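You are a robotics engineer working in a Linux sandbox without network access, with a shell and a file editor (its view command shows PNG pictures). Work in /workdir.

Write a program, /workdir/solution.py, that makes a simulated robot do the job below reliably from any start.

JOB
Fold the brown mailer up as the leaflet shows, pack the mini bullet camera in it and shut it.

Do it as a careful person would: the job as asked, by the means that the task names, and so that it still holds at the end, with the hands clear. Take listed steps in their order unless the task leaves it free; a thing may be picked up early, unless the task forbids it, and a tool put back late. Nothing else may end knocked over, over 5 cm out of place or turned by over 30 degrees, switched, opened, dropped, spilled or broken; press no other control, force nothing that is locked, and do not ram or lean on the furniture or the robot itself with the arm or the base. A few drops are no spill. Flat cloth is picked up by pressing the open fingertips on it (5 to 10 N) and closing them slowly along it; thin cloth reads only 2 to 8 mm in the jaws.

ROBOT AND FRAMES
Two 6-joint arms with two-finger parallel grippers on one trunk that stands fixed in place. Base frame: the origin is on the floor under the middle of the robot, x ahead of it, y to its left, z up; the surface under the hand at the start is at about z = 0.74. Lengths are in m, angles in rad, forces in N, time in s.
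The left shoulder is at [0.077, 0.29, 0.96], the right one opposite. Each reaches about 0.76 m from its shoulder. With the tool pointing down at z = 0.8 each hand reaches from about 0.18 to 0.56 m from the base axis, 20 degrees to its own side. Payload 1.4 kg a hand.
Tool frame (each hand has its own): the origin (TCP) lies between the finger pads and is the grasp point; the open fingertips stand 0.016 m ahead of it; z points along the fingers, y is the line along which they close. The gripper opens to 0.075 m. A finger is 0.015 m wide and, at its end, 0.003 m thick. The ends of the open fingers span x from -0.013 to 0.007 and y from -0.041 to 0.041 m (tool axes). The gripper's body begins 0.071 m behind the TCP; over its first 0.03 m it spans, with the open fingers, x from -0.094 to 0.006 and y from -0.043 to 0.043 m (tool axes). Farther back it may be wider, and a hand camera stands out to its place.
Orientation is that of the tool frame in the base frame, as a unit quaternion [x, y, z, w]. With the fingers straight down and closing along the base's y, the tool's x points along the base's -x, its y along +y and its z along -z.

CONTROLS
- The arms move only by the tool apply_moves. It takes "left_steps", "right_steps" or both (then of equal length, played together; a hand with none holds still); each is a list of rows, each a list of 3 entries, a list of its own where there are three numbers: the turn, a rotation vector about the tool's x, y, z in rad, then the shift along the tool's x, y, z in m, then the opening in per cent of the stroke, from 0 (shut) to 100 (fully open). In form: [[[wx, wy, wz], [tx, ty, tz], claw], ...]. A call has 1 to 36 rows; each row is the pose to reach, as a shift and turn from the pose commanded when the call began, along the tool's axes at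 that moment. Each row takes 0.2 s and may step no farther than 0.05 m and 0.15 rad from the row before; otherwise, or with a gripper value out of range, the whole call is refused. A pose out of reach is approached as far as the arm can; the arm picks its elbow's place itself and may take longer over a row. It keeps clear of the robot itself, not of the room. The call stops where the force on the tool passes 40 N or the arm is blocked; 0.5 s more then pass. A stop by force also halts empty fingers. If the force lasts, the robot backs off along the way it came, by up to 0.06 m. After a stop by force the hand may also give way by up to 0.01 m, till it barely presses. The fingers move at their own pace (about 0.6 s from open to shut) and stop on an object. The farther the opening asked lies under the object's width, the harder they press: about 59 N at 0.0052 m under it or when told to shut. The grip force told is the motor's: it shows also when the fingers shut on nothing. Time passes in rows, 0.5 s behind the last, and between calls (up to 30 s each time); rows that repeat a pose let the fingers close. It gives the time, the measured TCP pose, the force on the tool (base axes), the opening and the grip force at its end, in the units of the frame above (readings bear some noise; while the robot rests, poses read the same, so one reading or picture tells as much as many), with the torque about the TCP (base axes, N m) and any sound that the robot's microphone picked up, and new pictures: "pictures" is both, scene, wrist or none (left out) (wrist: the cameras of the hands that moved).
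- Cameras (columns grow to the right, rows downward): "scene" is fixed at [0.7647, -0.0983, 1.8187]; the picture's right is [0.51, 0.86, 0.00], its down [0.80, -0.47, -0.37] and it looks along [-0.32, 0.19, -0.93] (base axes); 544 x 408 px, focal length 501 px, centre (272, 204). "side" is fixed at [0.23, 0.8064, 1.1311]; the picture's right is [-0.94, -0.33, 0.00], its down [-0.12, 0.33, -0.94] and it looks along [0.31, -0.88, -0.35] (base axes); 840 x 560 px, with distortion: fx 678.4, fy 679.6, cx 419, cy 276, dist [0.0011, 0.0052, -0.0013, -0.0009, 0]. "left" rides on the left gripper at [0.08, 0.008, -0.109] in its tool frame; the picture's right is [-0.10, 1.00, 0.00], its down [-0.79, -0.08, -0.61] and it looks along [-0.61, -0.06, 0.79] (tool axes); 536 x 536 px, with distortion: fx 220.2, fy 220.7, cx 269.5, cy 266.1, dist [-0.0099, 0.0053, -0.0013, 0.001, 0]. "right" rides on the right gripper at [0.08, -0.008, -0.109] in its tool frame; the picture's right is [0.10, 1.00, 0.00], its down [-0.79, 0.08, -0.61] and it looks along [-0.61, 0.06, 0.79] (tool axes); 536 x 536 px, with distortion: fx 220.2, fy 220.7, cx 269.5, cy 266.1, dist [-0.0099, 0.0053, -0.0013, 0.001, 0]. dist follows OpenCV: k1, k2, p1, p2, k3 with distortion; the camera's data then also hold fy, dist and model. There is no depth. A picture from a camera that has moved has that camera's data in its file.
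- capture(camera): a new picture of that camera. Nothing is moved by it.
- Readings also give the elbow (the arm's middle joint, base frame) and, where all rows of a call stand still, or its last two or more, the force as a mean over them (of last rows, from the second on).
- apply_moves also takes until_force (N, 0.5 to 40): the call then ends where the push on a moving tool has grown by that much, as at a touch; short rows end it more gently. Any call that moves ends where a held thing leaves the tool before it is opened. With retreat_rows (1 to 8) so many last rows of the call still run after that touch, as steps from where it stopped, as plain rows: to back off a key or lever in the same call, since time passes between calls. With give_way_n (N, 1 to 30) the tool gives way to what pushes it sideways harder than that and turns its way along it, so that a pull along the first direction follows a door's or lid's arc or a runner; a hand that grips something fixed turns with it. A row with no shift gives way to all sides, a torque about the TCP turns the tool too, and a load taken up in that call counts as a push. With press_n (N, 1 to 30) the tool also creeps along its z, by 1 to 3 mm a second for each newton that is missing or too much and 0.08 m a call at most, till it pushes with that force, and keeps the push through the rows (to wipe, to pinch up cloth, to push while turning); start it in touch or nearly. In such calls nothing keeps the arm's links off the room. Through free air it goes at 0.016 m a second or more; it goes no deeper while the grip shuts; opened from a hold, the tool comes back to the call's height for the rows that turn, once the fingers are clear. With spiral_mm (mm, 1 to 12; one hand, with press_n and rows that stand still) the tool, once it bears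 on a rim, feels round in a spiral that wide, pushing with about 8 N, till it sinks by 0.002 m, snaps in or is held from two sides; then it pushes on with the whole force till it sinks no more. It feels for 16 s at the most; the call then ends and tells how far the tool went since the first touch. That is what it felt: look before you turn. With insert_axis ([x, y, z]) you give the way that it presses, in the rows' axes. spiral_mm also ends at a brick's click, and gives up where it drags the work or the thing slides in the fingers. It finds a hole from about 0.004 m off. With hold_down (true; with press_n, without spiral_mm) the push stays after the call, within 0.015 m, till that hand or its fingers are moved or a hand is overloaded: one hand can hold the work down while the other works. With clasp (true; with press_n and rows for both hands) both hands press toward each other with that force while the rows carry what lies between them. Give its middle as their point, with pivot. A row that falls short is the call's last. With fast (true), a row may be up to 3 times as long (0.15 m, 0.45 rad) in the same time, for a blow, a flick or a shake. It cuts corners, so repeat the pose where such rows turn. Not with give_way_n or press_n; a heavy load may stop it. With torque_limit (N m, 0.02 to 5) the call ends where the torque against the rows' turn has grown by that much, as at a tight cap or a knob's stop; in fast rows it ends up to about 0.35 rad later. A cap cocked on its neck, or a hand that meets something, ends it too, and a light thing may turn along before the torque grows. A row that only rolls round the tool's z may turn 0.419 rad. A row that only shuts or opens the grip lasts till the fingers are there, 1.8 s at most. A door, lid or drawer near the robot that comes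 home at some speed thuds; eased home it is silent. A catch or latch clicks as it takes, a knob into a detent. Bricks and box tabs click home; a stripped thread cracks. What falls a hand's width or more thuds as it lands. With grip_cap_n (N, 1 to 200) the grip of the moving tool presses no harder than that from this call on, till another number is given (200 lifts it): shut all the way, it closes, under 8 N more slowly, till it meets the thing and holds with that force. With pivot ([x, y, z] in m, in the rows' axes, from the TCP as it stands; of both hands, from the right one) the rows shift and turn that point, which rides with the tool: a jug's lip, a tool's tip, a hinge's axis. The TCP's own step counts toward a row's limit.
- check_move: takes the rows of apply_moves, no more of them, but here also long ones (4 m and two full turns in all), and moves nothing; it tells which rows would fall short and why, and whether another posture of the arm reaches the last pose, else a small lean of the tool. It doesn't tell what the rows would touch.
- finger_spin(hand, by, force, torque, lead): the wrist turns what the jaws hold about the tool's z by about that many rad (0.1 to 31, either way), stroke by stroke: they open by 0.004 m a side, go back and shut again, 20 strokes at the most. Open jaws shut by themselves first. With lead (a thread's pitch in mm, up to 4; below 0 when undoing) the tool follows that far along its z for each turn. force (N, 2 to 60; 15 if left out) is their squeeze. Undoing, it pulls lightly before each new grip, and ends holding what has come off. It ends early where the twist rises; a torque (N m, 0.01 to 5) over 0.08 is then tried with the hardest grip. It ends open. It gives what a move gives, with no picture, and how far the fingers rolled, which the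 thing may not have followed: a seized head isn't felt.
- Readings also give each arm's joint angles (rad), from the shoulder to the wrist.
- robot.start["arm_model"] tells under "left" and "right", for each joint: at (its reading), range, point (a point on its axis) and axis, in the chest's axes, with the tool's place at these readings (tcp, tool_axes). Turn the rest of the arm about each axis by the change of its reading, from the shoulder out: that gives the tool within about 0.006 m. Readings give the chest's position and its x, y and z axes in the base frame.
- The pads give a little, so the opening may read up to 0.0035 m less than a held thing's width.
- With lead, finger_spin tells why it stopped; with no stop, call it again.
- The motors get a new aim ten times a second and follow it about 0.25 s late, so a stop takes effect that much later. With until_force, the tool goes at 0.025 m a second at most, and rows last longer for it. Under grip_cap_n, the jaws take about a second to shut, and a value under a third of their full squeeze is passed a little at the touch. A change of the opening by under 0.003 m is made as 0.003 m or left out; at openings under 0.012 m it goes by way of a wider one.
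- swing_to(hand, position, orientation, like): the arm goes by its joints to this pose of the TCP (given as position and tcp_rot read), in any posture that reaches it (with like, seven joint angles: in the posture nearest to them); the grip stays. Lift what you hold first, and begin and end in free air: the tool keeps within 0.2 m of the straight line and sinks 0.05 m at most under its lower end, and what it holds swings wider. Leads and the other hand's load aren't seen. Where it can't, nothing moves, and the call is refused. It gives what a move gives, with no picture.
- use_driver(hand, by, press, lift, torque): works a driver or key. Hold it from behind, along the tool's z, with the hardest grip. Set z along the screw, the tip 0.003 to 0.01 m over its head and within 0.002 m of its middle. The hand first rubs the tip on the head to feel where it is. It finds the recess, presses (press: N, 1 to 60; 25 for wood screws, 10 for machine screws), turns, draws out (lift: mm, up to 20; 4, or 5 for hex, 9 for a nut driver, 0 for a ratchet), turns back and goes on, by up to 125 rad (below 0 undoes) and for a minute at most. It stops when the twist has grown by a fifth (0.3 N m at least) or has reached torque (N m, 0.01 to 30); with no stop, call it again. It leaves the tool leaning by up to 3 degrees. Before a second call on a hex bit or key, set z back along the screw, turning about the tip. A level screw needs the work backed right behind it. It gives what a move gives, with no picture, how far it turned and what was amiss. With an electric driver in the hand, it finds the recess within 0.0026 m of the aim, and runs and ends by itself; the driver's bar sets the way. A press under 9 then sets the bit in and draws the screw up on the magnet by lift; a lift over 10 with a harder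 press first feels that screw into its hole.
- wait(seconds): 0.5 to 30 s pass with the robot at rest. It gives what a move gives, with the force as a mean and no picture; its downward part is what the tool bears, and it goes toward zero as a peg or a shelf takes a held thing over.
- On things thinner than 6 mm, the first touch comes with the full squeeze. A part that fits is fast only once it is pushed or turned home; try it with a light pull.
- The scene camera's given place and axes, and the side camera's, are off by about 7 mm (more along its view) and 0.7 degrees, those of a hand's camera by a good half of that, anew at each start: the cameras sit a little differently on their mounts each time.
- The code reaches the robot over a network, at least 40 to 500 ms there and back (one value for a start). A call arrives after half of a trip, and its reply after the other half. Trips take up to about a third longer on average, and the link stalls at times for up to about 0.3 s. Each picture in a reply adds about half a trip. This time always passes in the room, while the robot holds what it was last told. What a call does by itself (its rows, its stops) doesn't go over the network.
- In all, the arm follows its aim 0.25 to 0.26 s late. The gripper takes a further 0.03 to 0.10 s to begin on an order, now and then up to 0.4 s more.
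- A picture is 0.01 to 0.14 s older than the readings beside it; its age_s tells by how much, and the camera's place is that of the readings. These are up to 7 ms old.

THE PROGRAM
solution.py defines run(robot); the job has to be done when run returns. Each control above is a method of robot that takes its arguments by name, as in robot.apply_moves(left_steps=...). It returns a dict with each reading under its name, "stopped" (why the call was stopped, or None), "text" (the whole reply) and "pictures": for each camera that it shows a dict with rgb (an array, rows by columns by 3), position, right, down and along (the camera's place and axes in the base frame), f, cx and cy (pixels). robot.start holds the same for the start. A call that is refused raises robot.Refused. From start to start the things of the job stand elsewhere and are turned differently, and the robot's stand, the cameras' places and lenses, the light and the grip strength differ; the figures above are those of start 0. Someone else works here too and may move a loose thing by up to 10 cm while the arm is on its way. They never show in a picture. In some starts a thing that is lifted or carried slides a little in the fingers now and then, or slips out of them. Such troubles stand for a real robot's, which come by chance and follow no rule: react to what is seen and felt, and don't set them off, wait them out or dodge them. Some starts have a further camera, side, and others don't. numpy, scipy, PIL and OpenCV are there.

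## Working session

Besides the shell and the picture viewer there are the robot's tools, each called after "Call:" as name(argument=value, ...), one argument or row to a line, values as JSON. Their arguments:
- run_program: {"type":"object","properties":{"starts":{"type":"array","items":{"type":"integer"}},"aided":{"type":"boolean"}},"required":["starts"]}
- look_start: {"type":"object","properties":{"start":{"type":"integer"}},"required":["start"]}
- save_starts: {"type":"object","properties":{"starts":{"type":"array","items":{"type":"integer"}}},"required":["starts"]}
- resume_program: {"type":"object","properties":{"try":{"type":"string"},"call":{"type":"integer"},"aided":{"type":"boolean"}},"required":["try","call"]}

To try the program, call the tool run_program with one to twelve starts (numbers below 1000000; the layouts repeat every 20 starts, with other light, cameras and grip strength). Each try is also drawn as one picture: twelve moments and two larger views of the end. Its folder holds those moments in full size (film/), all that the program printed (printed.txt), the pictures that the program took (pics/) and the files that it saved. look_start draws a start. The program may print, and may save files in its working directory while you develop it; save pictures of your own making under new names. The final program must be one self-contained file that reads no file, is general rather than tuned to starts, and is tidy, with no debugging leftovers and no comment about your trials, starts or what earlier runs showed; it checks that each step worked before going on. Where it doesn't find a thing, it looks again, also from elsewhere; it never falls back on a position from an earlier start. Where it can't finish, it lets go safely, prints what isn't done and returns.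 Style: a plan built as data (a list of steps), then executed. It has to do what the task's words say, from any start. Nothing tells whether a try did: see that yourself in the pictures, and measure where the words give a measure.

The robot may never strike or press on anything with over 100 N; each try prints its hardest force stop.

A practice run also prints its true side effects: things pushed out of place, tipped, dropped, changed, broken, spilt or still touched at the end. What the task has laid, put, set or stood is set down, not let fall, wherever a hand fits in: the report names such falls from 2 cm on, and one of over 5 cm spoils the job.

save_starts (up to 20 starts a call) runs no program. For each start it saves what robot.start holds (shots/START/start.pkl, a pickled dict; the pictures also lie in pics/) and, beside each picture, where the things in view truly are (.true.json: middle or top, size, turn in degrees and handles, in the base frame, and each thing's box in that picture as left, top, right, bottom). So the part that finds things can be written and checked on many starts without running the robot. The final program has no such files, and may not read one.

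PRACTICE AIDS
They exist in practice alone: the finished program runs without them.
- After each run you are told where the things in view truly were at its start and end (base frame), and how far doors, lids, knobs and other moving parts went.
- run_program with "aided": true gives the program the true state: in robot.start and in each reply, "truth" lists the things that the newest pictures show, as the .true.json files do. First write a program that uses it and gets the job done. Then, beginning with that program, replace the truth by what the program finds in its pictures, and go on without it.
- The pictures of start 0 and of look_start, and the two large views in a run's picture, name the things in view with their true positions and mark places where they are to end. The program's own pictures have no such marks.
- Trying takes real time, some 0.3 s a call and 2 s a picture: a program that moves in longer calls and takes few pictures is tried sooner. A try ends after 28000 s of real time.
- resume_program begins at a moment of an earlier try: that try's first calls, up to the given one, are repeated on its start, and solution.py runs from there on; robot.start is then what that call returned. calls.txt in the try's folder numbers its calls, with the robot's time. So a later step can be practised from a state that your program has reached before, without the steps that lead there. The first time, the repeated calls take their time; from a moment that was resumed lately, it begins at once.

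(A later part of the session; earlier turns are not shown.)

```bash
cd /workdir && cat src/a_core.py
```

```text
"""Fold a roll-end mailer from its flat blank, pack the bullet camera and shut the lid.

Lengths are in mm, forces in N and angles in degrees unless a name says otherwise; joint angles are in rad.
The mailer's frame lies under the middle of its floor: u toward the lid, v to the left, z up.
"""
import re
from dataclasses import dataclass, field, replace
from functools import partial
from itertools import product

import cv2
import numpy as np
from scipy.spatial.transform import Rotation

# ---------------------------------------------------------------- geometry

TABLE_Z = 740.0
SIDES = {'left': 1, 'right': -1}
OTHER = {'left': 'right', 'right': 'left'}


class Trouble(Exception):
    """A step did not go as planned."""


def sin(degrees):
    return np.sin(np.radians(degrees))


def cos(degrees):
    return np.cos(np.radians(degrees))


def atan(y, x):
    return np.degrees(np.arctan2(y, x))


def rigid(position=(0, 0, 0), axes=np.eye(3)):
    frame = np.eye(4)
    frame[:3, :3], frame[:3, 3] = axes, position
    return frame


def shift(x=0.0, y=0.0, z=0.0):
    return rigid((x, y, z))


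def turn(x=0.0, y=0.0, z=0.0):
    """The frame turned by this rotation vector."""
    return rigid(axes=cv2.Rodrigues(np.radians([x, y, z], dtype=float))[0])


def inverse(frame):
    return rigid(-frame[:3, :3].T @ frame[:3, 3], frame[:3, :3].T)


def place(frame, points):
    return np.asarray(points, float) @ frame[:3, :3].T + frame[:3, 3]


def rotvec(frame):
    return Rotation.from_matrix(frame[:3, :3]).as_rotvec(degrees=True)


def heading(frame):
    return atan(frame[1, 0], frame[0, 0])


def gap(a, b):
    """Distance and angle between two frames."""
    step = inverse(a) @ b
    return np.linalg.norm(step[:3, 3]), np.linalg.norm(rotvec(step))


def between(a, b, part):
    step = inverse(a) @ b
    return a @ shift(*part * step[:3, 3]) @ turn(*part * rotvec(step))


# ---------------------------------------------------------------- the mailer

CARD = 2.8
CREASE_STRENGTH = 0.9       # the moment that folds a crease, in N mm for each mm of its length
ELASTIC = 17.0              # a crease bent no farther than this springs back fully
KEPT = 0.63                 # the part of any further bend that stays


@dataclass
class Panel:
    parent: str
    crease: np.ndarray      # on the flat blank: x toward the panel, y along the crease, z out of the inner face
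    outline: np.ndarray     # (u, v) on the flat blank

    def __post_init__(self):
        own = place(inverse(self.crease), np.c_[self.outline, np.zeros(len(self.outline))])
        self.length = own[:, 0].max()
        self.bounds = own[:, :2].min(axis=0), own[:, :2].max(axis=0)
        self.strength = CREASE_STRENGTH * np.ptp(own[own[:, 0] < 1, 1])


def cut_pattern():
    def panel(parent, u, v, direction, outline):
        return Panel(parent, shift(u, v, CARD / 2) @ turn(z=direction), np.array(outline, float))

    def mirrored(half):
        return half + [(u, -v) for u, v in half[::-1]]

    panels = {
        'floor': panel(None, 0, 0, 0, mirrored([(-54, 93.3), (54, 93.3)])),
        'front wall': panel('floor', -54, 0, 180, mirrored([(-112, 90), (-54, 90)])),
        'back wall': panel('floor', 54, 0, 0, mirrored([(54, 90), (112, 90)])),
        'lid': panel('back wall', 112, 0, 0, mirrored([(112, 82), (216.6, 82)])),
        'tuck flap': panel('lid', 216.6, 0, 0, mirrored([(216.6, 78), (250, 77), (262, 72), (267.5, 60)])),
    }
    ear = [(57, 90), (110, 90), (110, 113), (95, 138), (60, 138), (57, 135)]
    for side, s in SIDES.items():
        for name, parent, u, v, outline in [
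            ('front ear', 'front wall', -83.5, 90, [(-u, v) for u, v in ear]),
            ('back ear', 'back wall', 83.5, 90, ear),
            ('outer wall', 'floor', 0, 93.3, [(-55, 93.3), (55, 93.3), (55, 151.3), (-55, 151.3)]),
            ('wall top', f'{side} outer wall', 0, 151.3, [(-51, 151.3), (51, 151.3), (51, 158), (-51, 158)]),
            ('inner wall', f'{side} wall top', 0, 158, [(-51, 158), (51, 158), (48, 213), (-48, 213)]),
            ('lid wing', 'lid', 162, 82, [(114, 82), (120, 101), (136, 119), (160, 131), (193, 131), (210, 82)]),
        ]:
            panels[f'{side} {name}'] = panel(parent, u, s * v, s * 90, [(a, s * b) for a, b in outline])
    return panels


PANELS = cut_pattern()


@dataclass
class Mailer:
    frame: np.ndarray
    angles: dict = field(default_factory=lambda: dict.fromkeys(PANELS, 0.0))

    def carried(self, name):
        """Takes points of the flat blank to where this panel has carried them, in the base frame."""
        panel = PANELS[name]
        if panel.parent is None:
            return self.frame
        return self.crease(name) @ turn(y=-self.angles[name]) @ inverse(panel.crease)

    def crease(self, name):
        return self.carried(PANELS[name].parent) @ PANELS[name].crease

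    def face(self, name):
        """The crease's frame, turned with its panel."""
        return self.crease(name) @ turn(y=-self.angles[name])

    def folded(self, angles):
        return Mailer(self.frame, {**self.angles, **angles})

    def toward(self, station, part):
        """The mailer so far on its way to a station (x, y, heading) on the table."""
        first = np.r_[self.frame[:2, 3], heading(self.frame)]
        x, y, yaw = first + part * (station - first)
        return Mailer(shift(x, y, TABLE_Z) @ turn(z=yaw), self.angles)

    def spring(self, name, angle):
        """The moment that bends a crease from where it rests to this angle."""
        rest = self.angles[name]
        farthest = max(angle, rest / KEPT + ELASTIC)
        return PANELS[name].strength * (angle - max(rest, KEPT * (angle - ELASTIC))) / (farthest - KEPT * (farthest - ELASTIC))

    def blocks(self):
        return [(self.face(name), (*panel.bounds[0], -CARD / 2), (*panel.bounds[1], CARD / 2)) if panel.parent else
                (self.frame, (*panel.bounds[0], 0), (*panel.bounds[1], CARD)) for name, panel in PANELS.items()]

    def corners(self):
        return np.vstack([place(self.carried(name), np.c_[panel.outline, np.full(len(panel.outline), CARD / 2)])
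                          for name, panel in PANELS.items()])


# ---------------------------------------------------------------- the arms

DOWN = rigid(axes=np.diag([-1.0, 1.0, -1.0]))
TIP = np.array([-2.0, 0.0, 16.0])
WRIST = np.array([-44.0, 0.0, -166.3])
HAND = np.array([*product((-80, -44, -8), (-30, 0, 30), (-85,), (16,)), *product((-58, -30), (-44, 44), (-95,), (12,)),
                 (-44, 0, -130, 35), (-44, 0, -166, 36), (30, 0, -120, 9), (55, 0, -120, 9), (88, 0, -118, 23)], float)
FINGERS = np.array([(-2, 0, 10, 7), (-5, 0, -8, 10), (-10, 0, -28, 14), (-20, 0, -52, 18)], float)
FURNITURE = [(np.eye(4), (-2000, -2000, 0), (2000, 2000, TABLE_Z)), (np.eye(4), (-200, -480, 0), (165, 480, 895))]
STROKE = 75.0
ZERO = np.array([0, 0, 1, 1, 1, 0]) * np.pi / 2
LOWER = np.array([-2.583, -1.535, 0.4, -1.535, 0.035, -2.059])
UPPER = np.array([3.019, 2.059, 3.054, 1.535, 3.106, 2.059])
STIFFNESS = np.array([80, 80, 80, 10, 10, 10]) * 1000.0     # N mm / rad
SAG = 3.0                           # how far the readings sink under a firm press
DEAD_BAND = np.array([4, 13, 9, 9, 9, 5.5]) / 1000
DETOURS = sorted(product((0, -50, -100, 50), (0, 60, 130), (0, 30, 70, 120)), key=np.linalg.norm)      # ahead, outward, up


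def chain(side, joints):
    """The tool's frame, and a point and the direction of each joint's axis."""
    s = SIDES[side]
    points = [(60, 919), (80, 960), (80, 1224), (325, 1284), (325, 1210), (325, 1210)]
    axes = [(0, 0, -s), (0, 1, 0), (0, 1, 0), (0, 1, 0), (s, 0, 0), (0, 0, s)]
    frame, lines = np.eye(4), []
    for (x, z), axis, angle in zip(points, np.array(axes), np.degrees(joints - ZERO)):
        lines.append((place(frame, (x, 300 * s, z)), frame[:3, :3] @ axis))
        frame = frame @ shift(x, 300 * s, z) @ turn(*axis * angle) @ shift(-x, -300 * s, -z)
    return frame @ shift(281, 300 * s, 1043.7) @ DOWN, *np.swapaxes(lines, 0, 1)


def forward(side, joints):
    """The tool's frame and its Jacobian."""
    tool, points, axes = chain(side, joints)
    return tool, np.vstack([np.cross(axes, tool[:3, 3] - points).T, axes.T])


def backward(side, tool):
    """The joint angles for a tool frame; the elbow's is out of its range where the arm is too short."""
    s = SIDES[side]
    x, y, z = place(tool, WRIST) - (60, 300 * s, 960)
    azimuth = np.arctan2(y, x)
    m = turn(z=-np.degrees(azimuth)) @ tool @ DOWN
    pitch, lean, roll = np.arctan2(m[0, 2], m[2, 2]), -np.arcsin(m[1, 2]), np.arctan2(m[1, 0], m[1, 1])
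    out, up = np.hypot(x, y) - 20 + 74 * np.sin(pitch), z + 74 * np.cos(pitch)
    upper, fore, crank = 264, np.hypot(245, 60), np.arctan2(245, 60)
    bend = np.arccos(np.clip((out ** 2 + up ** 2 - upper ** 2 - fore ** 2) / (2 * upper * fore), -1, 1))
    shoulder = np.arctan2(out, up) - np.arctan2(fore * np.sin(bend), upper + fore * np.cos(bend))
    return ZERO + (-s * azimuth, shoulder, bend - crank, pitch - shoulder - bend + crank, s * lean, s * roll)


def margin(joints):
    return min((joints - LOWER).min(), (UPPER - joints).min())


@dataclass
class Aim:
    """Where a hand truly is to be, how far open, and what it presses with there (base axes)."""
    tool: np.ndarray
    width: float = 0.0
    force: np.ndarray = field(default_factory=lambda: np.zeros(3))
    moment: np.ndarray = field(default_factory=lambda: np.zeros(3))     # about the TCP, N mm

    def toward(self, other, part):
        mixed = [a + part * (b - a) for a, b in
                 [(self.width, other.width), (self.force, other.force), (self.moment, other.moment)]]
        return Aim(between(self.tool, other.tool, part), *mixed)

    def moved(self, x=0.0, y=0.0, z=0.0):
        return Aim(shift(x, y, z) @ self.tool, self.width)

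    def drawn_back(self, distance):
        return Aim(self.tool @ shift(z=-distance), self.width)

    def opened(self, width):
        return replace(self, width=width)

    def pushing(self, force):
        return Aim(self.tool, self.width, force, np.cross(self.tool[:3, :3] @ TIP, force))


def aim(frame, point, attitude, width=0.0, finger=0, force=(0, 0, 0), moment=(0, 0, 0)):
    """Puts the middle of the fingertips, or the tip of the finger on that side of the tool's y, on a point.

    All is given in `frame`; `attitude` turns the hand from pointing down that frame's z.
    """
    tip = TIP + (0, finger * width / 2, 0)
    tool = frame @ shift(*point) @ attitude @ DOWN @ shift(*-tip)
    force = frame[:3, :3] @ force
    return Aim(tool, width, force, frame[:3, :3] @ moment + np.cross(tool[:3, :3] @ tip, force))


def motor_joints(side, goal, offsets=0.0):
    """The joint angles that reach an aim, and how far beyond them the soft joints must be told to go."""
    joints = backward(side, goal.tool)
    return joints - offsets, forward(side, joints)[1].T @ np.r_[goal.force, goal.moment] / STIFFNESS


def reach_margin(side, path):
    return min(margin(sum(motor_joints(side, goal))) for goal in path)


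def balls(side, goal, fingers=False):
    """The arm as balls (x, y, z, radius)."""
    _, points, axes = chain(side, backward(side, goal.tool))
    own = np.vstack([HAND] + [FINGERS + (0, s * goal.width / 2, 0, 0) for s in (-1, 1) if fingers])
    links = [*np.linspace(points[2], points[3], 6), points[4] + SIDES[side] * 45 * axes[4], points[4] + SIDES[side] * 72 * axes[4]]
    return np.vstack([np.c_[place(goal.tool, own[:, :3]), own[:, 3]], np.c_[links, np.full(len(links), 35)]])


@dataclass
class Obstacles:
    blocks: list            # (frame, low corner, high corner)
    arm: np.ndarray = field(default_factory=lambda: np.zeros((0, 4)))
    load: float = 0.0       # the radius of what the moving hand holds

    def room(self, side, path, fingers=False):
        """How far the arm keeps from them on a path."""
        own = np.vstack([balls(side, goal, fingers) for goal in path] + [(*goal.tool[:3, 3], self.load) for goal in path if self.load])
        rooms = [np.linalg.norm(own[:, :3] - ball[:3], axis=1) - ball[3] - 10 for ball in self.arm]
        for frame, low, high in self.blocks:
            points = place(inverse(frame), own[:, :3])
            rooms.append(np.linalg.norm(points - np.clip(points, low, high), axis=1))
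        return (np.min(rooms, axis=0) - own[:, 3]).min()

    def ease(self, side, path, fingers=False):
        """Above 1 where a path is well within reach and clear, below 0 where it cannot be gone."""
        return min(reach_margin(side, path) / 0.15, self.room(side, path, fingers) / 15)


def easiest(side, make, around=Obstacles(FURNITURE), **choices):
    """Of all ways that `make` lays out, the first that is easy to go, else the easiest."""
    best = (0.0, None)
    for values in product(*choices.values()):
        ways = make(**dict(zip(choices, values)))
        score = around.ease(side, sum(ways.values(), []))
        if score > best[0]:
            best = (score, ways)
        if score >= 1:
            break
    if best[1] is None:
        raise Trouble(f'the {side} arm cannot get there')
    return best[1]


def read_tool(reading, side):
    return rigid(np.multiply(reading[f'{side}_position'], 1000), Rotation.from_quat(reading[f'{side}_tcp_rot']).as_matrix())


class Arm:
    """Turns aims into commands: it allows for the joints' offsets, softness and friction."""

    def __init__(self, side, reading):
        self.side = side
        self.offsets = np.zeros(6)      # true minus read joint angles
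        self.rest_at(reading)

    def rest_at(self, reading):
        self.commanded = read_tool(reading, self.side)
        self.joints = backward(self.side, self.commanded)
        self.drag = np.zeros(6)         # the way each joint last moved
        self.aim = Aim(forward(self.side, self.joints + self.offsets)[0], reading[f'{self.side}_width'] * 1000)

    def command_for(self, goal):
        joints, give = motor_joints(self.side, goal, self.offsets)
        self.drag = np.clip(self.drag + (joints - self.joints) / 0.002, -1, 1)
        self.joints, self.aim = joints, goal
        return forward(self.side, np.clip(joints + give + DEAD_BAND * self.drag, LOWER + 0.004, UPPER - 0.004))[0]

    def row(self, command, width):
        step = inverse(self.commanded) @ command
        return [np.radians(rotvec(step)).tolist(), (step[:3, 3] / 1000).tolist(), float(np.clip(100 * width / STROKE, 0, 100))]


class Arms:
    def __init__(self, robot):
        self.robot = robot
        self.reading = robot.start
        self.clicks = 0
        self.arm = {side: Arm(side, robot.start) for side in SIDES}

    def width(self, side):
        return self.reading[f'{side}_width'] * 1000

    def tool(self, side):
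        """Where the tool truly is, as far as the readings tell."""
        return forward(side, backward(side, read_tool(self.reading, side)) + self.arm[side].offsets)[0]

    def move(self, side, path, pace=20.0, rest=1, grip=None):
        """Takes a hand through a list of aims, at about `pace` mm a row."""
        arm = self.arm[side]
        goals, last = [], arm.aim
        for goal in path:
            distance, angle = gap(last.tool, goal.tool)
            count = int(np.ceil(max(distance / pace, angle / (2 + pace / 5), np.linalg.norm(goal.force - last.force) / 4,
                                    abs(goal.width - last.width) / (2 * pace), 1)))
            goals += [last.toward(goal, (i + 1) / count) for i in range(count)]
            last = goal
        if reach_margin(side, goals) < -0.12:
            raise Trouble(f'the {side} arm cannot reach')
        goals += [last] * rest
        rows, command = [], arm.commanded
        for number, goal in enumerate(goals):
            start, command = command, arm.command_for(goal)
            distance, angle = gap(start, command)
            count = int(np.ceil(max(distance / 47, angle / 8.3, 1)))
            rows += [(between(start, command, (i + 1) / count), goal.width, number) for i in range(count)]
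        for first in range(0, len(rows), 36):
            part = rows[first:first + 36]
            options = {f'{side}_steps': [arm.row(command, width) for command, width, _ in part]}
            if grip:
                options['grip_cap_n'] = grip
            self.reading = self.robot.apply_moves(**options)
            arm.commanded = part[-1][0]
            self.clicks += self.reading['text'].count('click')
            stop = self.reading['stopped']
            if stop:
                self.take_up(side)
            if stop and 'left the tool' in stop:
                row = min(map(int, re.findall(r'row (\d+)', stop) + [len(part)]))
                return self.move(side, goals[part[row - 1][2]:], pace=40, rest=0)
            if stop or 'out of reach' in self.reading['text']:
                arm.rest_at(self.reading)
                raise Trouble(f'the {side} arm was stopped: {stop or [l for l in self.reading["text"].splitlines() if "reach" in l]}')

    def take_up(self, side):
        """A stop leaves both hands where they are; the other one takes up its push again."""
        held = self.arm[OTHER[side]].aim
        for arm in self.arm.values():
            arm.rest_at(self.reading)
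        if np.any(held.force):
            self.move(OTHER[side], [held])

    def settle(self, side, most=10.0, rounds=3, tolerance=2.0):
        """Pushes on, with up to `most` N, till the hand has truly reached its aim."""
        arm = self.arm[side]
        for _ in range(rounds):
            goal = arm.aim
            if np.linalg.norm(place(goal.tool, TIP) - place(self.tool(side), TIP)) < tolerance:
                return
            joints = backward(side, goal.tool)
            missing = joints - backward(side, self.tool(side))
            loaded = missing * arm.drag > 0
            arm.drag = np.where(np.abs(missing) > 0.002, np.sign(missing), arm.drag)
            load = np.r_[goal.force, goal.moment] + np.linalg.solve(forward(side, joints)[1].T, STIFFNESS * missing * loaded)
            load *= most / max(most, np.linalg.norm(load[:3]))
            self.move(side, [replace(goal, force=load[:3], moment=load[3:])])

    def follow(self, side, path, most):
        """Goes from aim to aim and settles at each; the push found at one is kept for the next."""
        force, moment = np.zeros((2, 3))
        for goal in path:
            self.move(side, [replace(goal, force=goal.force + force, moment=goal.moment + moment)], pace=10)
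            self.settle(side, most, 2)
            force, moment = self.arm[side].aim.force - goal.force, self.arm[side].aim.moment - goal.moment

    def press(self, side, goal):
        """Sets the fingertips down at an aim, and only then builds up its force. Tells how much higher they met something."""
        free = Aim(goal.tool, goal.width)
        self.move(side, [free.moved(z=9)], pace=15, rest=0)
        self.settle(side, 3, 1)
        self.move(side, [free.moved(z=-6)], pace=5)
        higher = np.clip((self.tool(side) - goal.tool)[2, 3] - SAG, -10, 6)
        self.move(side, [replace(goal, tool=shift(z=higher) @ goal.tool)])
        return higher

    def travel(self, side, goal, around):
        """Goes to an aim through free air, by the joints, with the least detour that keeps clear."""
        here = self.arm[side].aim
        first, last = (backward(side, end.tool) for end in (here, goal))
        count = int(np.ceil(max(gap(here.tool, goal.tool)[0] / 30, np.abs(last - first).max() / 0.12, 4)))
        parts = np.arange(1, count) / count
        direct = [Aim(forward(side, first + part * (last - first))[0], here.toward(goal, part).width) for part in parts]
        enough, best = min(1, around.ease(side, [here, goal], fingers=True)) - 0.05, (-np.inf, None)
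        for x, y, z in DETOURS:
            path = [step.moved(*sin(180 * part) ** 0.7 * np.array([x, SIDES[side] * y, z])) for step, part in zip(direct, parts)]
            best = max(best, (around.ease(side, path, fingers=True), path), key=lambda pair: pair[0])
            if best[0] >= enough:
                break
        if best[0] < min(enough, 0):
            raise Trouble(f'the {side} arm finds no free way')
        self.move(side, best[1] + [goal], pace=45)
        self.anchor(side)

    def anchor(self, side):
        """Rows are relative to the last command; where the readings show that it was lost, it is given anew."""
        arm = self.arm[side]
        joints = backward(side, arm.commanded)
        if np.any(np.abs(backward(side, read_tool(self.reading, side)) - joints) > 2 * DEAD_BAND):
            self.reading = self.robot.swing_to(hand=side, position=(arm.commanded[:3, 3] / 1000).tolist(), like=np.insert(joints, 2, 0).tolist(),
                                               orientation=Rotation.from_matrix(arm.commanded[:3, :3]).as_quat().tolist())
```

```bash
cd /workdir && cat src/d_steps.py
```

```text
# ---------------------------------------------------------------- the hands' ways

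FINGER = 3.0        # the thickness of a fingertip
CAP = 10
BLADE = np.vstack([np.linspace((tip, y, 16), (root, 2 * y, -71), 40) for tip, root in [(5, 6), (-9, -60)] for y in (-FINGER, FINGER)])


def stance(lean=0.0, tilt=0.0, roll=90.0, azimuth=0.0):
    """The hand leans toward the azimuth and tilts to the right of it; with a roll of +-90 its jaws close along the azimuth."""
    return turn(z=azimuth) @ turn(y=lean) @ turn(x=tilt) @ turn(z=roll)


def steps_between(first, last, step):
    return np.linspace(first, last, int(np.ceil(abs(last - first) / step)) + 1)


def pinch_ways(mailer, name, along, flip, lean, dip, tilt=0.0, press=23.0):
    """Bends a flap up with one hand: one fingertip stands behind the crease, the other takes the edge, and the hand rolls."""
    crease, length, angle = mailer.crease(name), PANELS[name].length, mailer.angles[name]
    inset = min(STROKE - 7 - length * cos(angle), 28)
    level = -dip if length * sin(angle) < 6 else 2

    def pinch(roll, width, push=0.0, lift=0.0):
        return aim(crease, (-inset, along, CARD / 2 + lift), stance(-roll, tilt, 90 * flip), width, flip, (0, 0, -push))

    depth = length * sin(angle - max(level, -2)) - inset * sin(level)
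    rolling = []
    for roll in [*np.arange(level, 4, 0.8), *steps_between(4, lean, 3)]:
        slope = np.degrees(np.arcsin(min((depth + inset * sin(roll)) / length, 0.8)))
        rolling.append(pinch(roll, length * cos(slope) + inset * cos(roll), press - max(roll, 0) / 6).opened(0))
    return {'above': [pinch(level, STROKE, lift=20 + length * sin(angle))],
            'land': [pinch(level, STROKE, press)],
            'shut': rolling[:1], 'roll': rolling[1:], 'unroll': [pinch(lean / 2, STROKE, 14)],
            'leave': [pinch(0, STROKE, 4), pinch(0, STROKE, lift=length + 10)]}


@dataclass
class Grip:
    """How a hand holds a panel by its edge: where its fingertips are, and how it is tilted in the panel's plane."""
    side: str
    panel: str
    out: float
    along: float = 0.0
    tilt: float = 0.0
    flip: int = 1

    def on(self, mailer, width=0.0, press=0.0, moment=np.zeros(3)):
        face = mailer.face(self.panel)
        return aim(face, (self.out, self.along, 0), stance(90, self.tilt, 90 * self.flip), width,
                   force=face[2, :3] * -press, moment=moment @ face[:3, :3])


def bearing(state, name, out, along, attitude, push=0.0, width=0.0, finger=0):
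    """A finger bears on a flap's outer face, its tip behind the point (out, along); `attitude` is in the mailer's frame."""
    face = state.face(name)
    point = place(inverse(state.frame) @ face, (out, along, 0))
    tool = aim(state.frame, point, attitude, width, finger).tool
    blade = place(inverse(face) @ tool, BLADE * (1, 0.5 if finger else 1, 1) + (0, finger * (width + FINGER) / 2, 0))
    low, high = PANELS[name].bounds
    over = np.all((blade[:, :2] > low) & (blade[:, :2] < high), axis=1)
    tool = shift(*-face[:3, 2] * (blade[over, 2].max() + CARD / 2)) @ tool
    tool = shift(z=max(0, TABLE_Z + 6 - place(tool, TIP)[2])) @ tool
    force = face[:3, 2] * push
    return Aim(tool, width, force, np.cross(tool[:3, :3] @ (TIP + (0, finger * width / 2, 0)), force))


def hold_ways(mailer, side, u, v, tilt=30.0, lean=0.0, press=25.0):
    """The shut fingers press the floor down, from the hand's own side."""
    s = SIDES[side]

    def at(push=0.0):
        return aim(mailer.frame, (u, s * v, CARD), stance(lean, -s * tilt, -90 * s), force=(0, 0, -push))

    return {'above': [at().moved(z=70).drawn_back(20)], 'land': [at(press)], 'leave': [at(), at().moved(z=70).drawn_back(30)]}


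def raise_ways(mailer, station, final, angle, tilt, flip):
    """Raises the back wall by its left ear: the mailer slides to its station, then the ear straightens as the wall comes over."""
    name = 'left back ear'
    grip = Grip('left', name, 27, -4, tilt, flip)

    def at(wall, part=1.0):
        state = mailer.toward(station, part).folded({'back wall': wall, name: np.interp(wall, (36, 92), (angle, 0))})
        return grip.on(state, press=wall / 15, moment=-state.crease('back wall')[:3, 1] * 1.5 * mailer.spring('back wall', wall))

    sliding = [at(np.interp(part, (0, 1), (mailer.angles['back wall'], 36)), part) for part in np.linspace(0, 1, 7)]
    upright = mailer.toward(station, 1).folded({'back wall': 77, name: 16})
    easing = [grip.on(upright.folded({'back wall': wall, name: (118 - wall) / 3}), press=wall / 30) for wall in (118, 104, 90, 78)]
    easing += [grip.on(upright.toward(final, part)) for part in (0.5, 1)]
    reach, opened = Aim(sliding[0].tool, 64), Aim(easing[-1].tool, 30)
    return {'above': [reach.moved(z=50)], 'reach': [reach], 'shut': sliding[:1], 'slide': sliding[1:],
            'rise': [at(wall) for wall in steps_between(42, 104, 6)], 'over': [at(wall) for wall in steps_between(110, 130, 7)],
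            'ease': easing, 'open': [opened], 'leave': [opened.drawn_back(45), opened.drawn_back(45).moved(-90, 50, 15)]}


def front_wall_ways(mailer, side, along=48, tilt=22):
    """Pushes the lifted front wall up and over, and presses it down so far that it stays upright."""
    name, s = 'front wall', SIDES[side]

    def at(angle, push=True):
        attitude = stance(np.interp(angle, (30, 70, 130), (-27, -12, -5)), -s * tilt, -90 * s)
        state = mailer.folded({name: angle})
        goal = bearing(state, name, np.interp(angle, (25, 60), (47, 41)), -s * along, attitude)
        force = state.face(name)[:3, 2] * max(mailer.spring(name, angle), 0) / 46 - (0, 0, np.interp(angle, (130, 158), (0, 14)))
        return goal.pushing(force * push)

    first, outward = at(mailer.angles[name]), mailer.crease(name)[:3, 0]
    last = at(88, False).moved(*14 * outward)
    return {'above': [first.moved(*12 * outward + (0, 0, 40))], 'reach': [first.moved(*12 * outward), first.moved(*3 * outward)],
            'sweep': [at(angle) for angle in steps_between(mailer.angles[name], 158, 7)[1:]],
            'leave': [at(angle, False) for angle in (145, 130, 115, 100)] + [last, last.moved(z=45)]}


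def nudge_ways(mailer, side, angle):
    """Pushes the front wall to an angle near its own, from the inside or from the outside."""
    s = SIDES[side]
    inward = 1 if angle > mailer.angles['front wall'] else -1

    def at(wall, clear=0.0):
        face = mailer.folded({'front wall': wall}).face('front wall')
        u, _, z = place(inverse(mailer.frame) @ face, (52, 0, 0))
        return aim(mailer.frame, (u - inward * (6 + clear), s * 45, z - 10), stance(-8, -s * 22, -90 * s))

    first = at(mailer.angles['front wall'], 14)
    return {'above': [first.moved(z=45)], 'reach': [first], 'sweep': [at(angle).pushing(mailer.frame[:3, 0] * 3 * inward)],
            'leave': [first, first.moved(z=45)]}


EAR_STANCE = {'back': ((-12, -28, -28), (42, 36, 5), (0, 0, 0)), 'front': ((-12, -5, 0), (30, 34, 30), (90, 90, 90))}


def ear_ways(mailer, side, wall, most=157):
    """Sweeps an ear round to the inner face of its wall, pushing low so that the wall stays where it is."""
    name, s, back = f'{side} {wall} ear', SIDES[side], 1 if wall == 'back' else -1

    def at(angle, push=True):
        force = push * max(mailer.spring(name, angle), 0) / 30
        lean, tilt, roll = (np.interp(angle, (0, 60, 150), keys) for keys in EAR_STANCE[wall])
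        height = np.interp(angle, (40, 110), (8 if wall == 'back' else -4, -7))
        return bearing(mailer.folded({name: angle}), name, 36, -s * back * height, stance(lean, -s * tilt, -s * roll), force)

    first, last = at(mailer.angles[name]), at(75, False)
    behind = first.moved(*-15 * mailer.face(name)[:3, 2])
    clear = last.moved(*mailer.frame[:3, 1] * s * 12)
    return {'above': [behind.drawn_back(70)], 'reach': [behind, first],
            'sweep': [at(angle) for angle in steps_between(mailer.angles[name], most, 10)[1:]],
            'leave': [at(angle, False) for angle in (135, 115, 95)] + [clear, clear.drawn_back(60)]}


def tipped(mailer, side, angle):
    """The mailer, tipped about the edge of its floor on that side."""
    s = SIDES[side]
    return Mailer(mailer.frame @ shift(y=s * 93) @ turn(x=-s * angle) @ shift(y=-s * 93), mailer.angles)


def upright_ways(mailer, side, press=20.0):
    """Takes a folded back ear and presses it down on the floor, which holds the mailer and keeps its back wall upright."""
    name, s = f'{side} back ear', SIDES[side]
    grip = Grip(side, name, 28, -s * 2, s * 48, -s)
    reach = grip.on(mailer, 36)
    walls = steps_between(mailer.angles['back wall'], 91, 8)
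    states = [mailer.folded({'back wall': wall, name: ear}) for wall, ear in zip(walls, np.linspace(mailer.angles[name], 86, len(walls)))]
    rising = [grip.on(state, press=push) for state, push in zip(states, np.linspace(3, press, len(walls)))]
    opened = grip.on(states[-1], 30)
    return {"above": [reach.drawn_back(45)], "reach": [reach], "shut": rising[:1], 'rise': rising[1:],
            'tip': [grip.on(tipped(states[-1], side, 9), press=8)], 'level': rising[-1:],
            'ease': [grip.on(states[-1].folded({'back wall': 85}), press=7)],
            'open': [opened], 'leave': [opened.drawn_back(60)]}


def steady_ways(mailer, side, press=10.0, u=-18.0, lean=-43.0, z=26.0):
    """Takes the mailer by a finished side."""
    s = SIDES[side]

    def at(state, width=0.0, push=0.0):
        return aim(state.frame, (u, s * 90, z), stance(lean, 0, 0), width, force=(0, 0, -push))

    reach = at(mailer, 40)
    above = reach.drawn_back(30).moved(z=35)
    return {'above': [above], 'reach': [reach], 'shut': [at(mailer)], 'rise': [at(mailer, push=press)],
            'tip': [at(tipped(mailer, side, 9), push=press / 2)], 'level': [at(mailer, push=press)], 'ease': [at(mailer, push=press)],
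            'open': [at(mailer), reach], 'leave': [above]}


def roll_ways(mailer, side, u=-8.0):
    """Lifts a side by its inner wall and rolls it over the ears; the jaws open round it on the way and squeeze it home."""
    s = SIDES[side]
    names = [f'{side} {part}' for part in ('outer wall', 'wall top', 'inner wall')]
    rest = [mailer.angles[name] for name in names]

    def at(angles, out, lean, tilt, width, push):
        state = mailer.folded(dict(zip(names, np.maximum(angles, rest))))
        return bearing(state, names[2], out, -s * u, stance(-lean, -s * tilt, 0), push, width, -s)

    keys = np.array(ROLL)
    path = [at(key[:3], *key[3:]) for key in keys]
    outward = s * mailer.frame[:3, 1]
    first = path[0]
    opened = Aim(path[-1].tool, 34)
    return {'above': [first.moved(*40 * outward + (0, 0, 40))], 'reach': [first.moved(*40 * outward), first],
            'sweep': path[1:-4], 'squeeze': path[-4:], 'open': [opened], 'leave': [opened.drawn_back(70)]}


ROLL = [  # the three creases; where the finger bears; lean, tilt, opening; push
    (12, 6, 6, 35, 5, 42, 0, 0), (24, 7, 7, 36, 8, 42, 0, 1), (36, 7, 7, 37, 11, 42, 0, 1), (48, 7, 7, 37, 14, 40, 0, 1),
    (60, 7, 7, 37, 18, 38, 0, 1), (72, 7, 7, 36, 22, 36, 0, 1), (84, 7, 7, 35, 26, 34, 0, 1), (92, 10, 10, 34, 30, 32, 10, 2),
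    (92, 28, 12, 35, 32, 32, 35, 2), (92, 46, 12, 36, 32, 30, 56, 2), (92, 64, 12, 37, 32, 28, 58, 2), (91, 82, 12, 38, 32, 24, 56, 2),
    (90, 92, 24, 40, 32, 18, 50, 2), (90, 92, 42, 44, 32, 12, 42, 2), (90, 92, 58, 49, 32, 6, 33, 2),
    (90, 90, 70, 51, 32, 2, 26, 2), (90, 90, 84, 50, 32, 0, 14, 0)]


def seat_ways(mailer, side, press):
    """Presses on a rolled side's inner edge, which drives its tabs into the floor's slots."""
    goal = aim(mailer.frame, (0, SIDES[side] * 85, 63), stance(-36, -5 * SIDES[side], -90 * SIDES[side]), force=(0, 0, -press))
    return {'above': [goal.moved(z=30)], 'land': [goal], 'leave': [goal.moved(), goal.moved(z=30).drawn_back(20)]}


ITEM = np.array([42.0, 92.0, 42.0])


def item_ways(frame, tilt, flip, lean=0.0, opening=68.0):
    """Takes or leaves the camera, which lies along the frame's y; the hand tilts along it."""
    def at(width, up=0.0):
        attitude = stance(lean, tilt, 90 * flip)
        return aim(frame, place(attitude, (0, 0, -12)) + (0, 0, ITEM[2] / 2 + up), attitude, width)

    return {'above': [at(opening, 75)], 'reach': [at(opening)], 'shut': [at(0)], 'lifted': [at(0, 85)]}


def wing_ways(mailer, side, height=45.0, tilt=67.0, flip=-1):
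    """Sweeps a wing round with one finger while the other opens behind the lid, and squeezes it flat."""
    name, s = f'{side} lid wing', SIDES[side]
    lid = mailer.angles['back wall'] + mailer.angles['lid'] - 90

    def at(angle, width, push=True):
        force = push * max(mailer.spring(name, angle), 0) / 33
        giving = np.interp(angle - mailer.angles[name], (0, 15), (0, 12)) * max(cos(angle), 0) * push
        state = mailer.folded({name: angle, 'lid': mailer.angles['lid'] + giving})
        return bearing(state, name, np.interp(angle, (100, 150), (40, 33)), s * (50 - height), stance(-lid, -s * tilt, 90 * s * flip), force, width, s * flip)

    def width(angle):
        return np.interp(angle, (20, 70, 110, 130, 150, 166), (0, 60, 60, 46, 28, 11))

    first = at(mailer.angles[name], width(mailer.angles[name]))
    behind = first.moved(*-16 * mailer.face(name)[:3, 2])
    last = at(105, 56, False)
    outward = s * 50 * mailer.frame[:3, 1]
    return {'above': [behind.moved(*outward)], 'reach': [behind, first],
            'sweep': [at(angle, width(angle)) for angle in steps_between(mailer.angles[name], 135, 10)[1:]],
            'squeeze': [at(angle, width(angle), False) for angle in (150, 166)],
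            'leave': [at(135, 44, False), last, last.moved(*outward)]}


def tuck_ways(mailer, most=110.0, lid=-30.0, along=40.0, tilt=-50.0, flip=1):
    """Takes the tuck flap by its edge and bends it forward while the lid is drawn back."""
    name = 'tuck flap'
    grip = Grip('left', name, 28, along, tilt, flip)

    def at(angle, lean, width=0.0, bend=True):
        state = mailer.folded({name: angle, 'lid': lean})
        return grip.on(state, width, moment=-state.crease(name)[:3, 1] * mailer.spring(name, angle) * bend)

    angles = steps_between(mailer.angles[name], most, 8)
    lids = np.linspace(mailer.angles['lid'], lid, len(angles))
    reach, last = at(angles[0], lids[0], 44, False), at(KEPT * (most - ELASTIC), lid / 4, 40, False)
    return {'above': [reach.drawn_back(45)], 'reach': [reach], 'shut': [at(angles[0], lids[0])],
            'bend': [at(*pair) for pair in zip(angles, lids)], 'ease': [last.opened(0)], 'open': [last], 'leave': [last.drawn_back(45)]}


def rim_ways(mailer, side, press=20.0, u=8.0, tilt=22.0, lean=-8.0):
    """Holds the mailer down by the top of a side wall, beside the lid's wing."""
    s = SIDES[side]
    goal = aim(mailer.frame, (u, s * 91, 62), stance(lean, -s * tilt, 0), 7, force=(0, -s * press / 8, -press))
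    beside = goal.moved(*s * 25 * mailer.frame[:3, 1] + (0, 0, 22))
    return {'above': [beside], 'land': [goal], 'leave': [goal.moved(), beside]}


CLOSE = [  # the lid's and the tuck flap's angles; the hand's lean, tilt and opening; its push backward and down
    (8, 68, -4, 36, 52, 0, 2), (18, 76, -2, 30, 52, 0, 2), (28, 82, 0, 22, 52, 0, 2), (36, 90, 0, 14, 50, 1, 2.5), (41, 102, -6, 6, 47, 2, 3),
    (44, 112, -11, 0, 43, 1.5, 3), (48, 119, -17, 0, 39, 1, 3), (55, 119, -24, 0, 38, 0, 3), (63, 117, -29, 0, 38, 0, 3), (73, 112, -31, 0, 39, 0, 3)]


def close_ways(mailer, along=30.0, out=37.0, flip=-1, press=8.0):
    """The near finger presses the lid down by its tuck flap; the far one then bears on the lid while the flap dips in."""
    def at(name, out, lid, tuck, lean, tilt, width, back=0.0, down=0.0):
        state = mailer.folded({'lid': lid + 90 - mailer.angles['back wall'], 'tuck flap': tuck})
        point = place(inverse(mailer.frame) @ state.face(name), (out, along, -CARD / 2)) + (0, 0, 7 * sin(tilt))
        return aim(mailer.frame, point, stance(lean, -tilt, 90 * flip), width, flip if name == 'tuck flap' else -flip, (back, 0, -down))

    first = at('tuck flap', out, mailer.angles['back wall'] + mailer.angles['lid'] - 90, mailer.angles['tuck flap'], -6, 40, 52)
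    bending = [at('tuck flap', out - max(key[0] - 54, 0) / 2, *key) for key in CLOSE]
    lowering = [at('lid', 70, lid, 90, lean, 0, width, 0, 3) for lid, lean, width in ((75, -12, 42), (77, -5, 66), (90, -3, 66))]
    return {'above': [first.moved(z=25)], 'reach': [first], 'sweep': bending, 'lower': lowering,
            'press': [replace(lowering[-1], force=np.array([0, 0, -press]))], 'leave': [lowering[-1].moved(z=50)]}


def carry_states(mailer, station, limit=np.inf):
    """The mailer on its way to another place, never farther out than `limit`."""
    distance, angle = gap(mailer.frame, mailer.toward(station, 1).frame)
    states = [mailer.toward(station, part) for part in steps_between(0, 1, 1 / max(distance / 30, angle / 8, 1))]
    return [Mailer(shift(x=min(0, limit - state.corners()[:, 0].max())) @ state.frame, state.angles) for state in states]


class Job:
    def pinch_up(self, side, name, along, lean=38, flips=(-1, 1), tilts=(0, -10, 10, -20, 20)):
        arms = self.arms
        for dip in (4, 6.5, 2.5):
            ways = easiest(side, partial(pinch_ways, self.mailer, name, along, lean=lean, dip=dip), tilt=tilts, flip=flips)
            arms.travel(side, *ways['above'], 60)
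            higher = arms.press(side, *ways['land'])
            ways = {key: [replace(goal, tool=shift(z=higher) @ goal.tool) for goal in way] for key, way in ways.items()}
            self.say(side, 'land %.1f' % higher)
            arms.move(side, ways['shut'], pace=100, rest=3, grip=CAP)
            caught = arms.width(side) > 30
            self.say(side, 'shut')
            if caught:
                arms.move(side, ways['roll'])
                self.say(side, 'roll', (90, 5, (0, 0, 50), .35))
                caught = arms.width(side) > 25
                arms.move(side, ways['unroll'], pace=30)
            arms.move(side, ways['leave'], pace=30)
            self.look()
            if caught:
                return
        raise Trouble(f'the {name} does not come up')

    def drag_ways(self, station, limit, angle, tilt, flip=-1):
        name = 'left back ear'
        grip = Grip('left', name, (4 + 20 * cos(angle)) / sin(angle), 6, tilt, flip)
        taken = self.mailer.folded({name: angle})
        open_hand = grip.on(taken, 40)
        outward = taken.crease(name)[:3, 0] * 35
        states = carry_states(taken, station, limit)
        bends = np.linspace(taken.angles[name], 98, len(states))
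        carried = [grip.on(state.folded({name: bend}), press=3) for state, bend in zip(states, bends)]
        return {'above': [open_hand.moved(*outward + (0, 0, 45))], 'reach': [open_hand.moved(*outward), open_hand],
                'shut': [grip.on(taken, press=1)], 'carry': carried,
                'open': [grip.on(states[-1].folded({name: 65}), 50)], 'leave': [grip.on(states[-1].folded({name: 65}), 50).drawn_back(70)]}

    def drag(self, station):
        arms, side = self.arms, 'left'
        limit = self.mailer.corners()[:, 0].max() + 5
        ways = easiest(side, partial(self.drag_ways, station, limit), angle=(45, 55), tilt=(0, -10, 10, -20, 20, -30, 30), flip=(-1, 1))
        arms.travel(side, *ways['above'], 60)
        arms.move(side, ways['reach'], pace=12)
        self.say(side, 'reach', (0, 10, (84, 110, 30), .2))
        arms.move(side, ways['shut'], pace=100, rest=3, grip=200)
        self.say(side, 'shut', (0, 10, (84, 110, 30), .2))
        arms.move(side, ways['carry'])
        self.say(side, 'carried', (200, 25))
        arms.move(side, ways['open'] + ways['leave'])
        self.say(side, 'free')

    def raise_back(self, station, final):
        arms, side = self.arms, 'left'
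        ways = easiest(side, partial(raise_ways, self.mailer, station, final), angle=(70,), tilt=(42,), flip=(-1,))
        print(why(side, ways))
        arms.travel(side, *ways['above'], 70)
        arms.move(side, ways['reach'], pace=12)
        arms.move(side, ways['shut'], pace=100, rest=3, grip=200)
        self.say(side, 'shut', (90, 10, (84, 110, 50), .35))
        rest = self.mailer.angles['back wall']
        arms.move(side, ways['slide'])
        self.say(side, 'slid')
        hold = hold_ways(self.mailer, 'right', -28, -10, 25, -10, 20)
        arms.travel('right', *hold['above'], 70)
        arms.press('right', *hold['land'])
        arms.move(side, ways['rise'])
        self.say(side, 'half', (150, 30, (54, 60, 80), .45))
        arms.move('right', [hold['leave'][0], hold['leave'][0].moved(-30, -40, 70), hold['leave'][0].moved(-50, -150, 120)])
        arms.move(side, ways['over'])
        arms.settle(side, 16, 2)
        self.say(side, 'raised', (-10, 20, (54, 60, 80), .45))
        arms.move(side, ways['ease'])
        arms.move(side, ways['open'], rest=3)
        arms.move(side, ways['leave'])
        self.say(side, 'free', (-10, 20, (54, 60, 80), .45))

    def hold(self, side, u, v, **how):
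        self.held = hold_ways(self.mailer, side, u, v, **how)
        self.arms.travel(side, *self.held['above'], 90)
        self.arms.press(side, *self.held['land'])

    def let_go(self, side):
        self.arms.move(side, self.held['leave'], pace=30)
        self.arms.travel(side, self.held['leave'][-1].moved(-20, 130 * SIDES[side], 50))

    def sweep(self, side, ways, view=None, most=12):
        arms = self.arms
        if Obstacles(FURNITURE).ease(side, sum(ways.values(), [])) < 0.5: print('TIGHT', why(side, ways))
        arms.travel(side, *ways['above'], 80)
        arms.move(side, ways['reach'], pace=15)
        arms.move(side, ways['sweep'])
        if most: arms.settle(side, most)
        if 'squeeze' in ways:
            self.say(side, 'round')
            arms.move(side, ways['squeeze'], rest=2, grip=200)
        self.say(side, 'swept', view)
        arms.move(side, ways['leave'], pace=25)
        self.say(side, 'free')

    def upright(self, side, make=upright_ways):
        arms = self.arms
        self.held = ways = make(self.mailer, side)
        print(why(side, ways))
        arms.travel(side, *ways['above'], 90)
        arms.move(side, ways['reach'], pace=12)
        arms.move(side, ways['shut'], pace=100, rest=3, grip=200)
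        self.say(side, 'shut')
        arms.move(side, ways['rise'])
        self.say(side, 'upright', (-100, 15, (0, -90, 80), .45))

    def roll(self, side):
        arms = self.arms
        ways = roll_ways(self.mailer, side)
        print(why(side, ways))
        view = (178, 8, (0, 90 * SIDES[side], 60), .3)
        arms.travel(side, *ways['above'], 80)
        arms.move(OTHER[side], self.held['tip'], pace=10)
        arms.move(side, ways['reach'], pace=15)
        self.say(side, 'under', view)
        arms.move(OTHER[side], self.held['level'], pace=10)
        self.say(side, 'level', view)
        arms.move(side, ways['sweep'][:7], pace=10)
        arms.move(OTHER[side], self.held['ease'], pace=10)
        self.say(side, 'eased', view)
        for part in (ways['sweep'][7:10], ways['sweep'][10:], ways['squeeze'][:2], ways['squeeze'][2:]):
            arms.move(side, part, pace=10, grip=200)
            self.say(side, 'roll', view)
        arms.move(side, [arms.arm[side].aim.opened(0)], rest=3, grip=200)
        self.say(side, 'squeezed', view)
        arms.move(side, ways['open'], rest=2)
        arms.move(side, ways['leave'])
        self.say(side, 'free', view)
```

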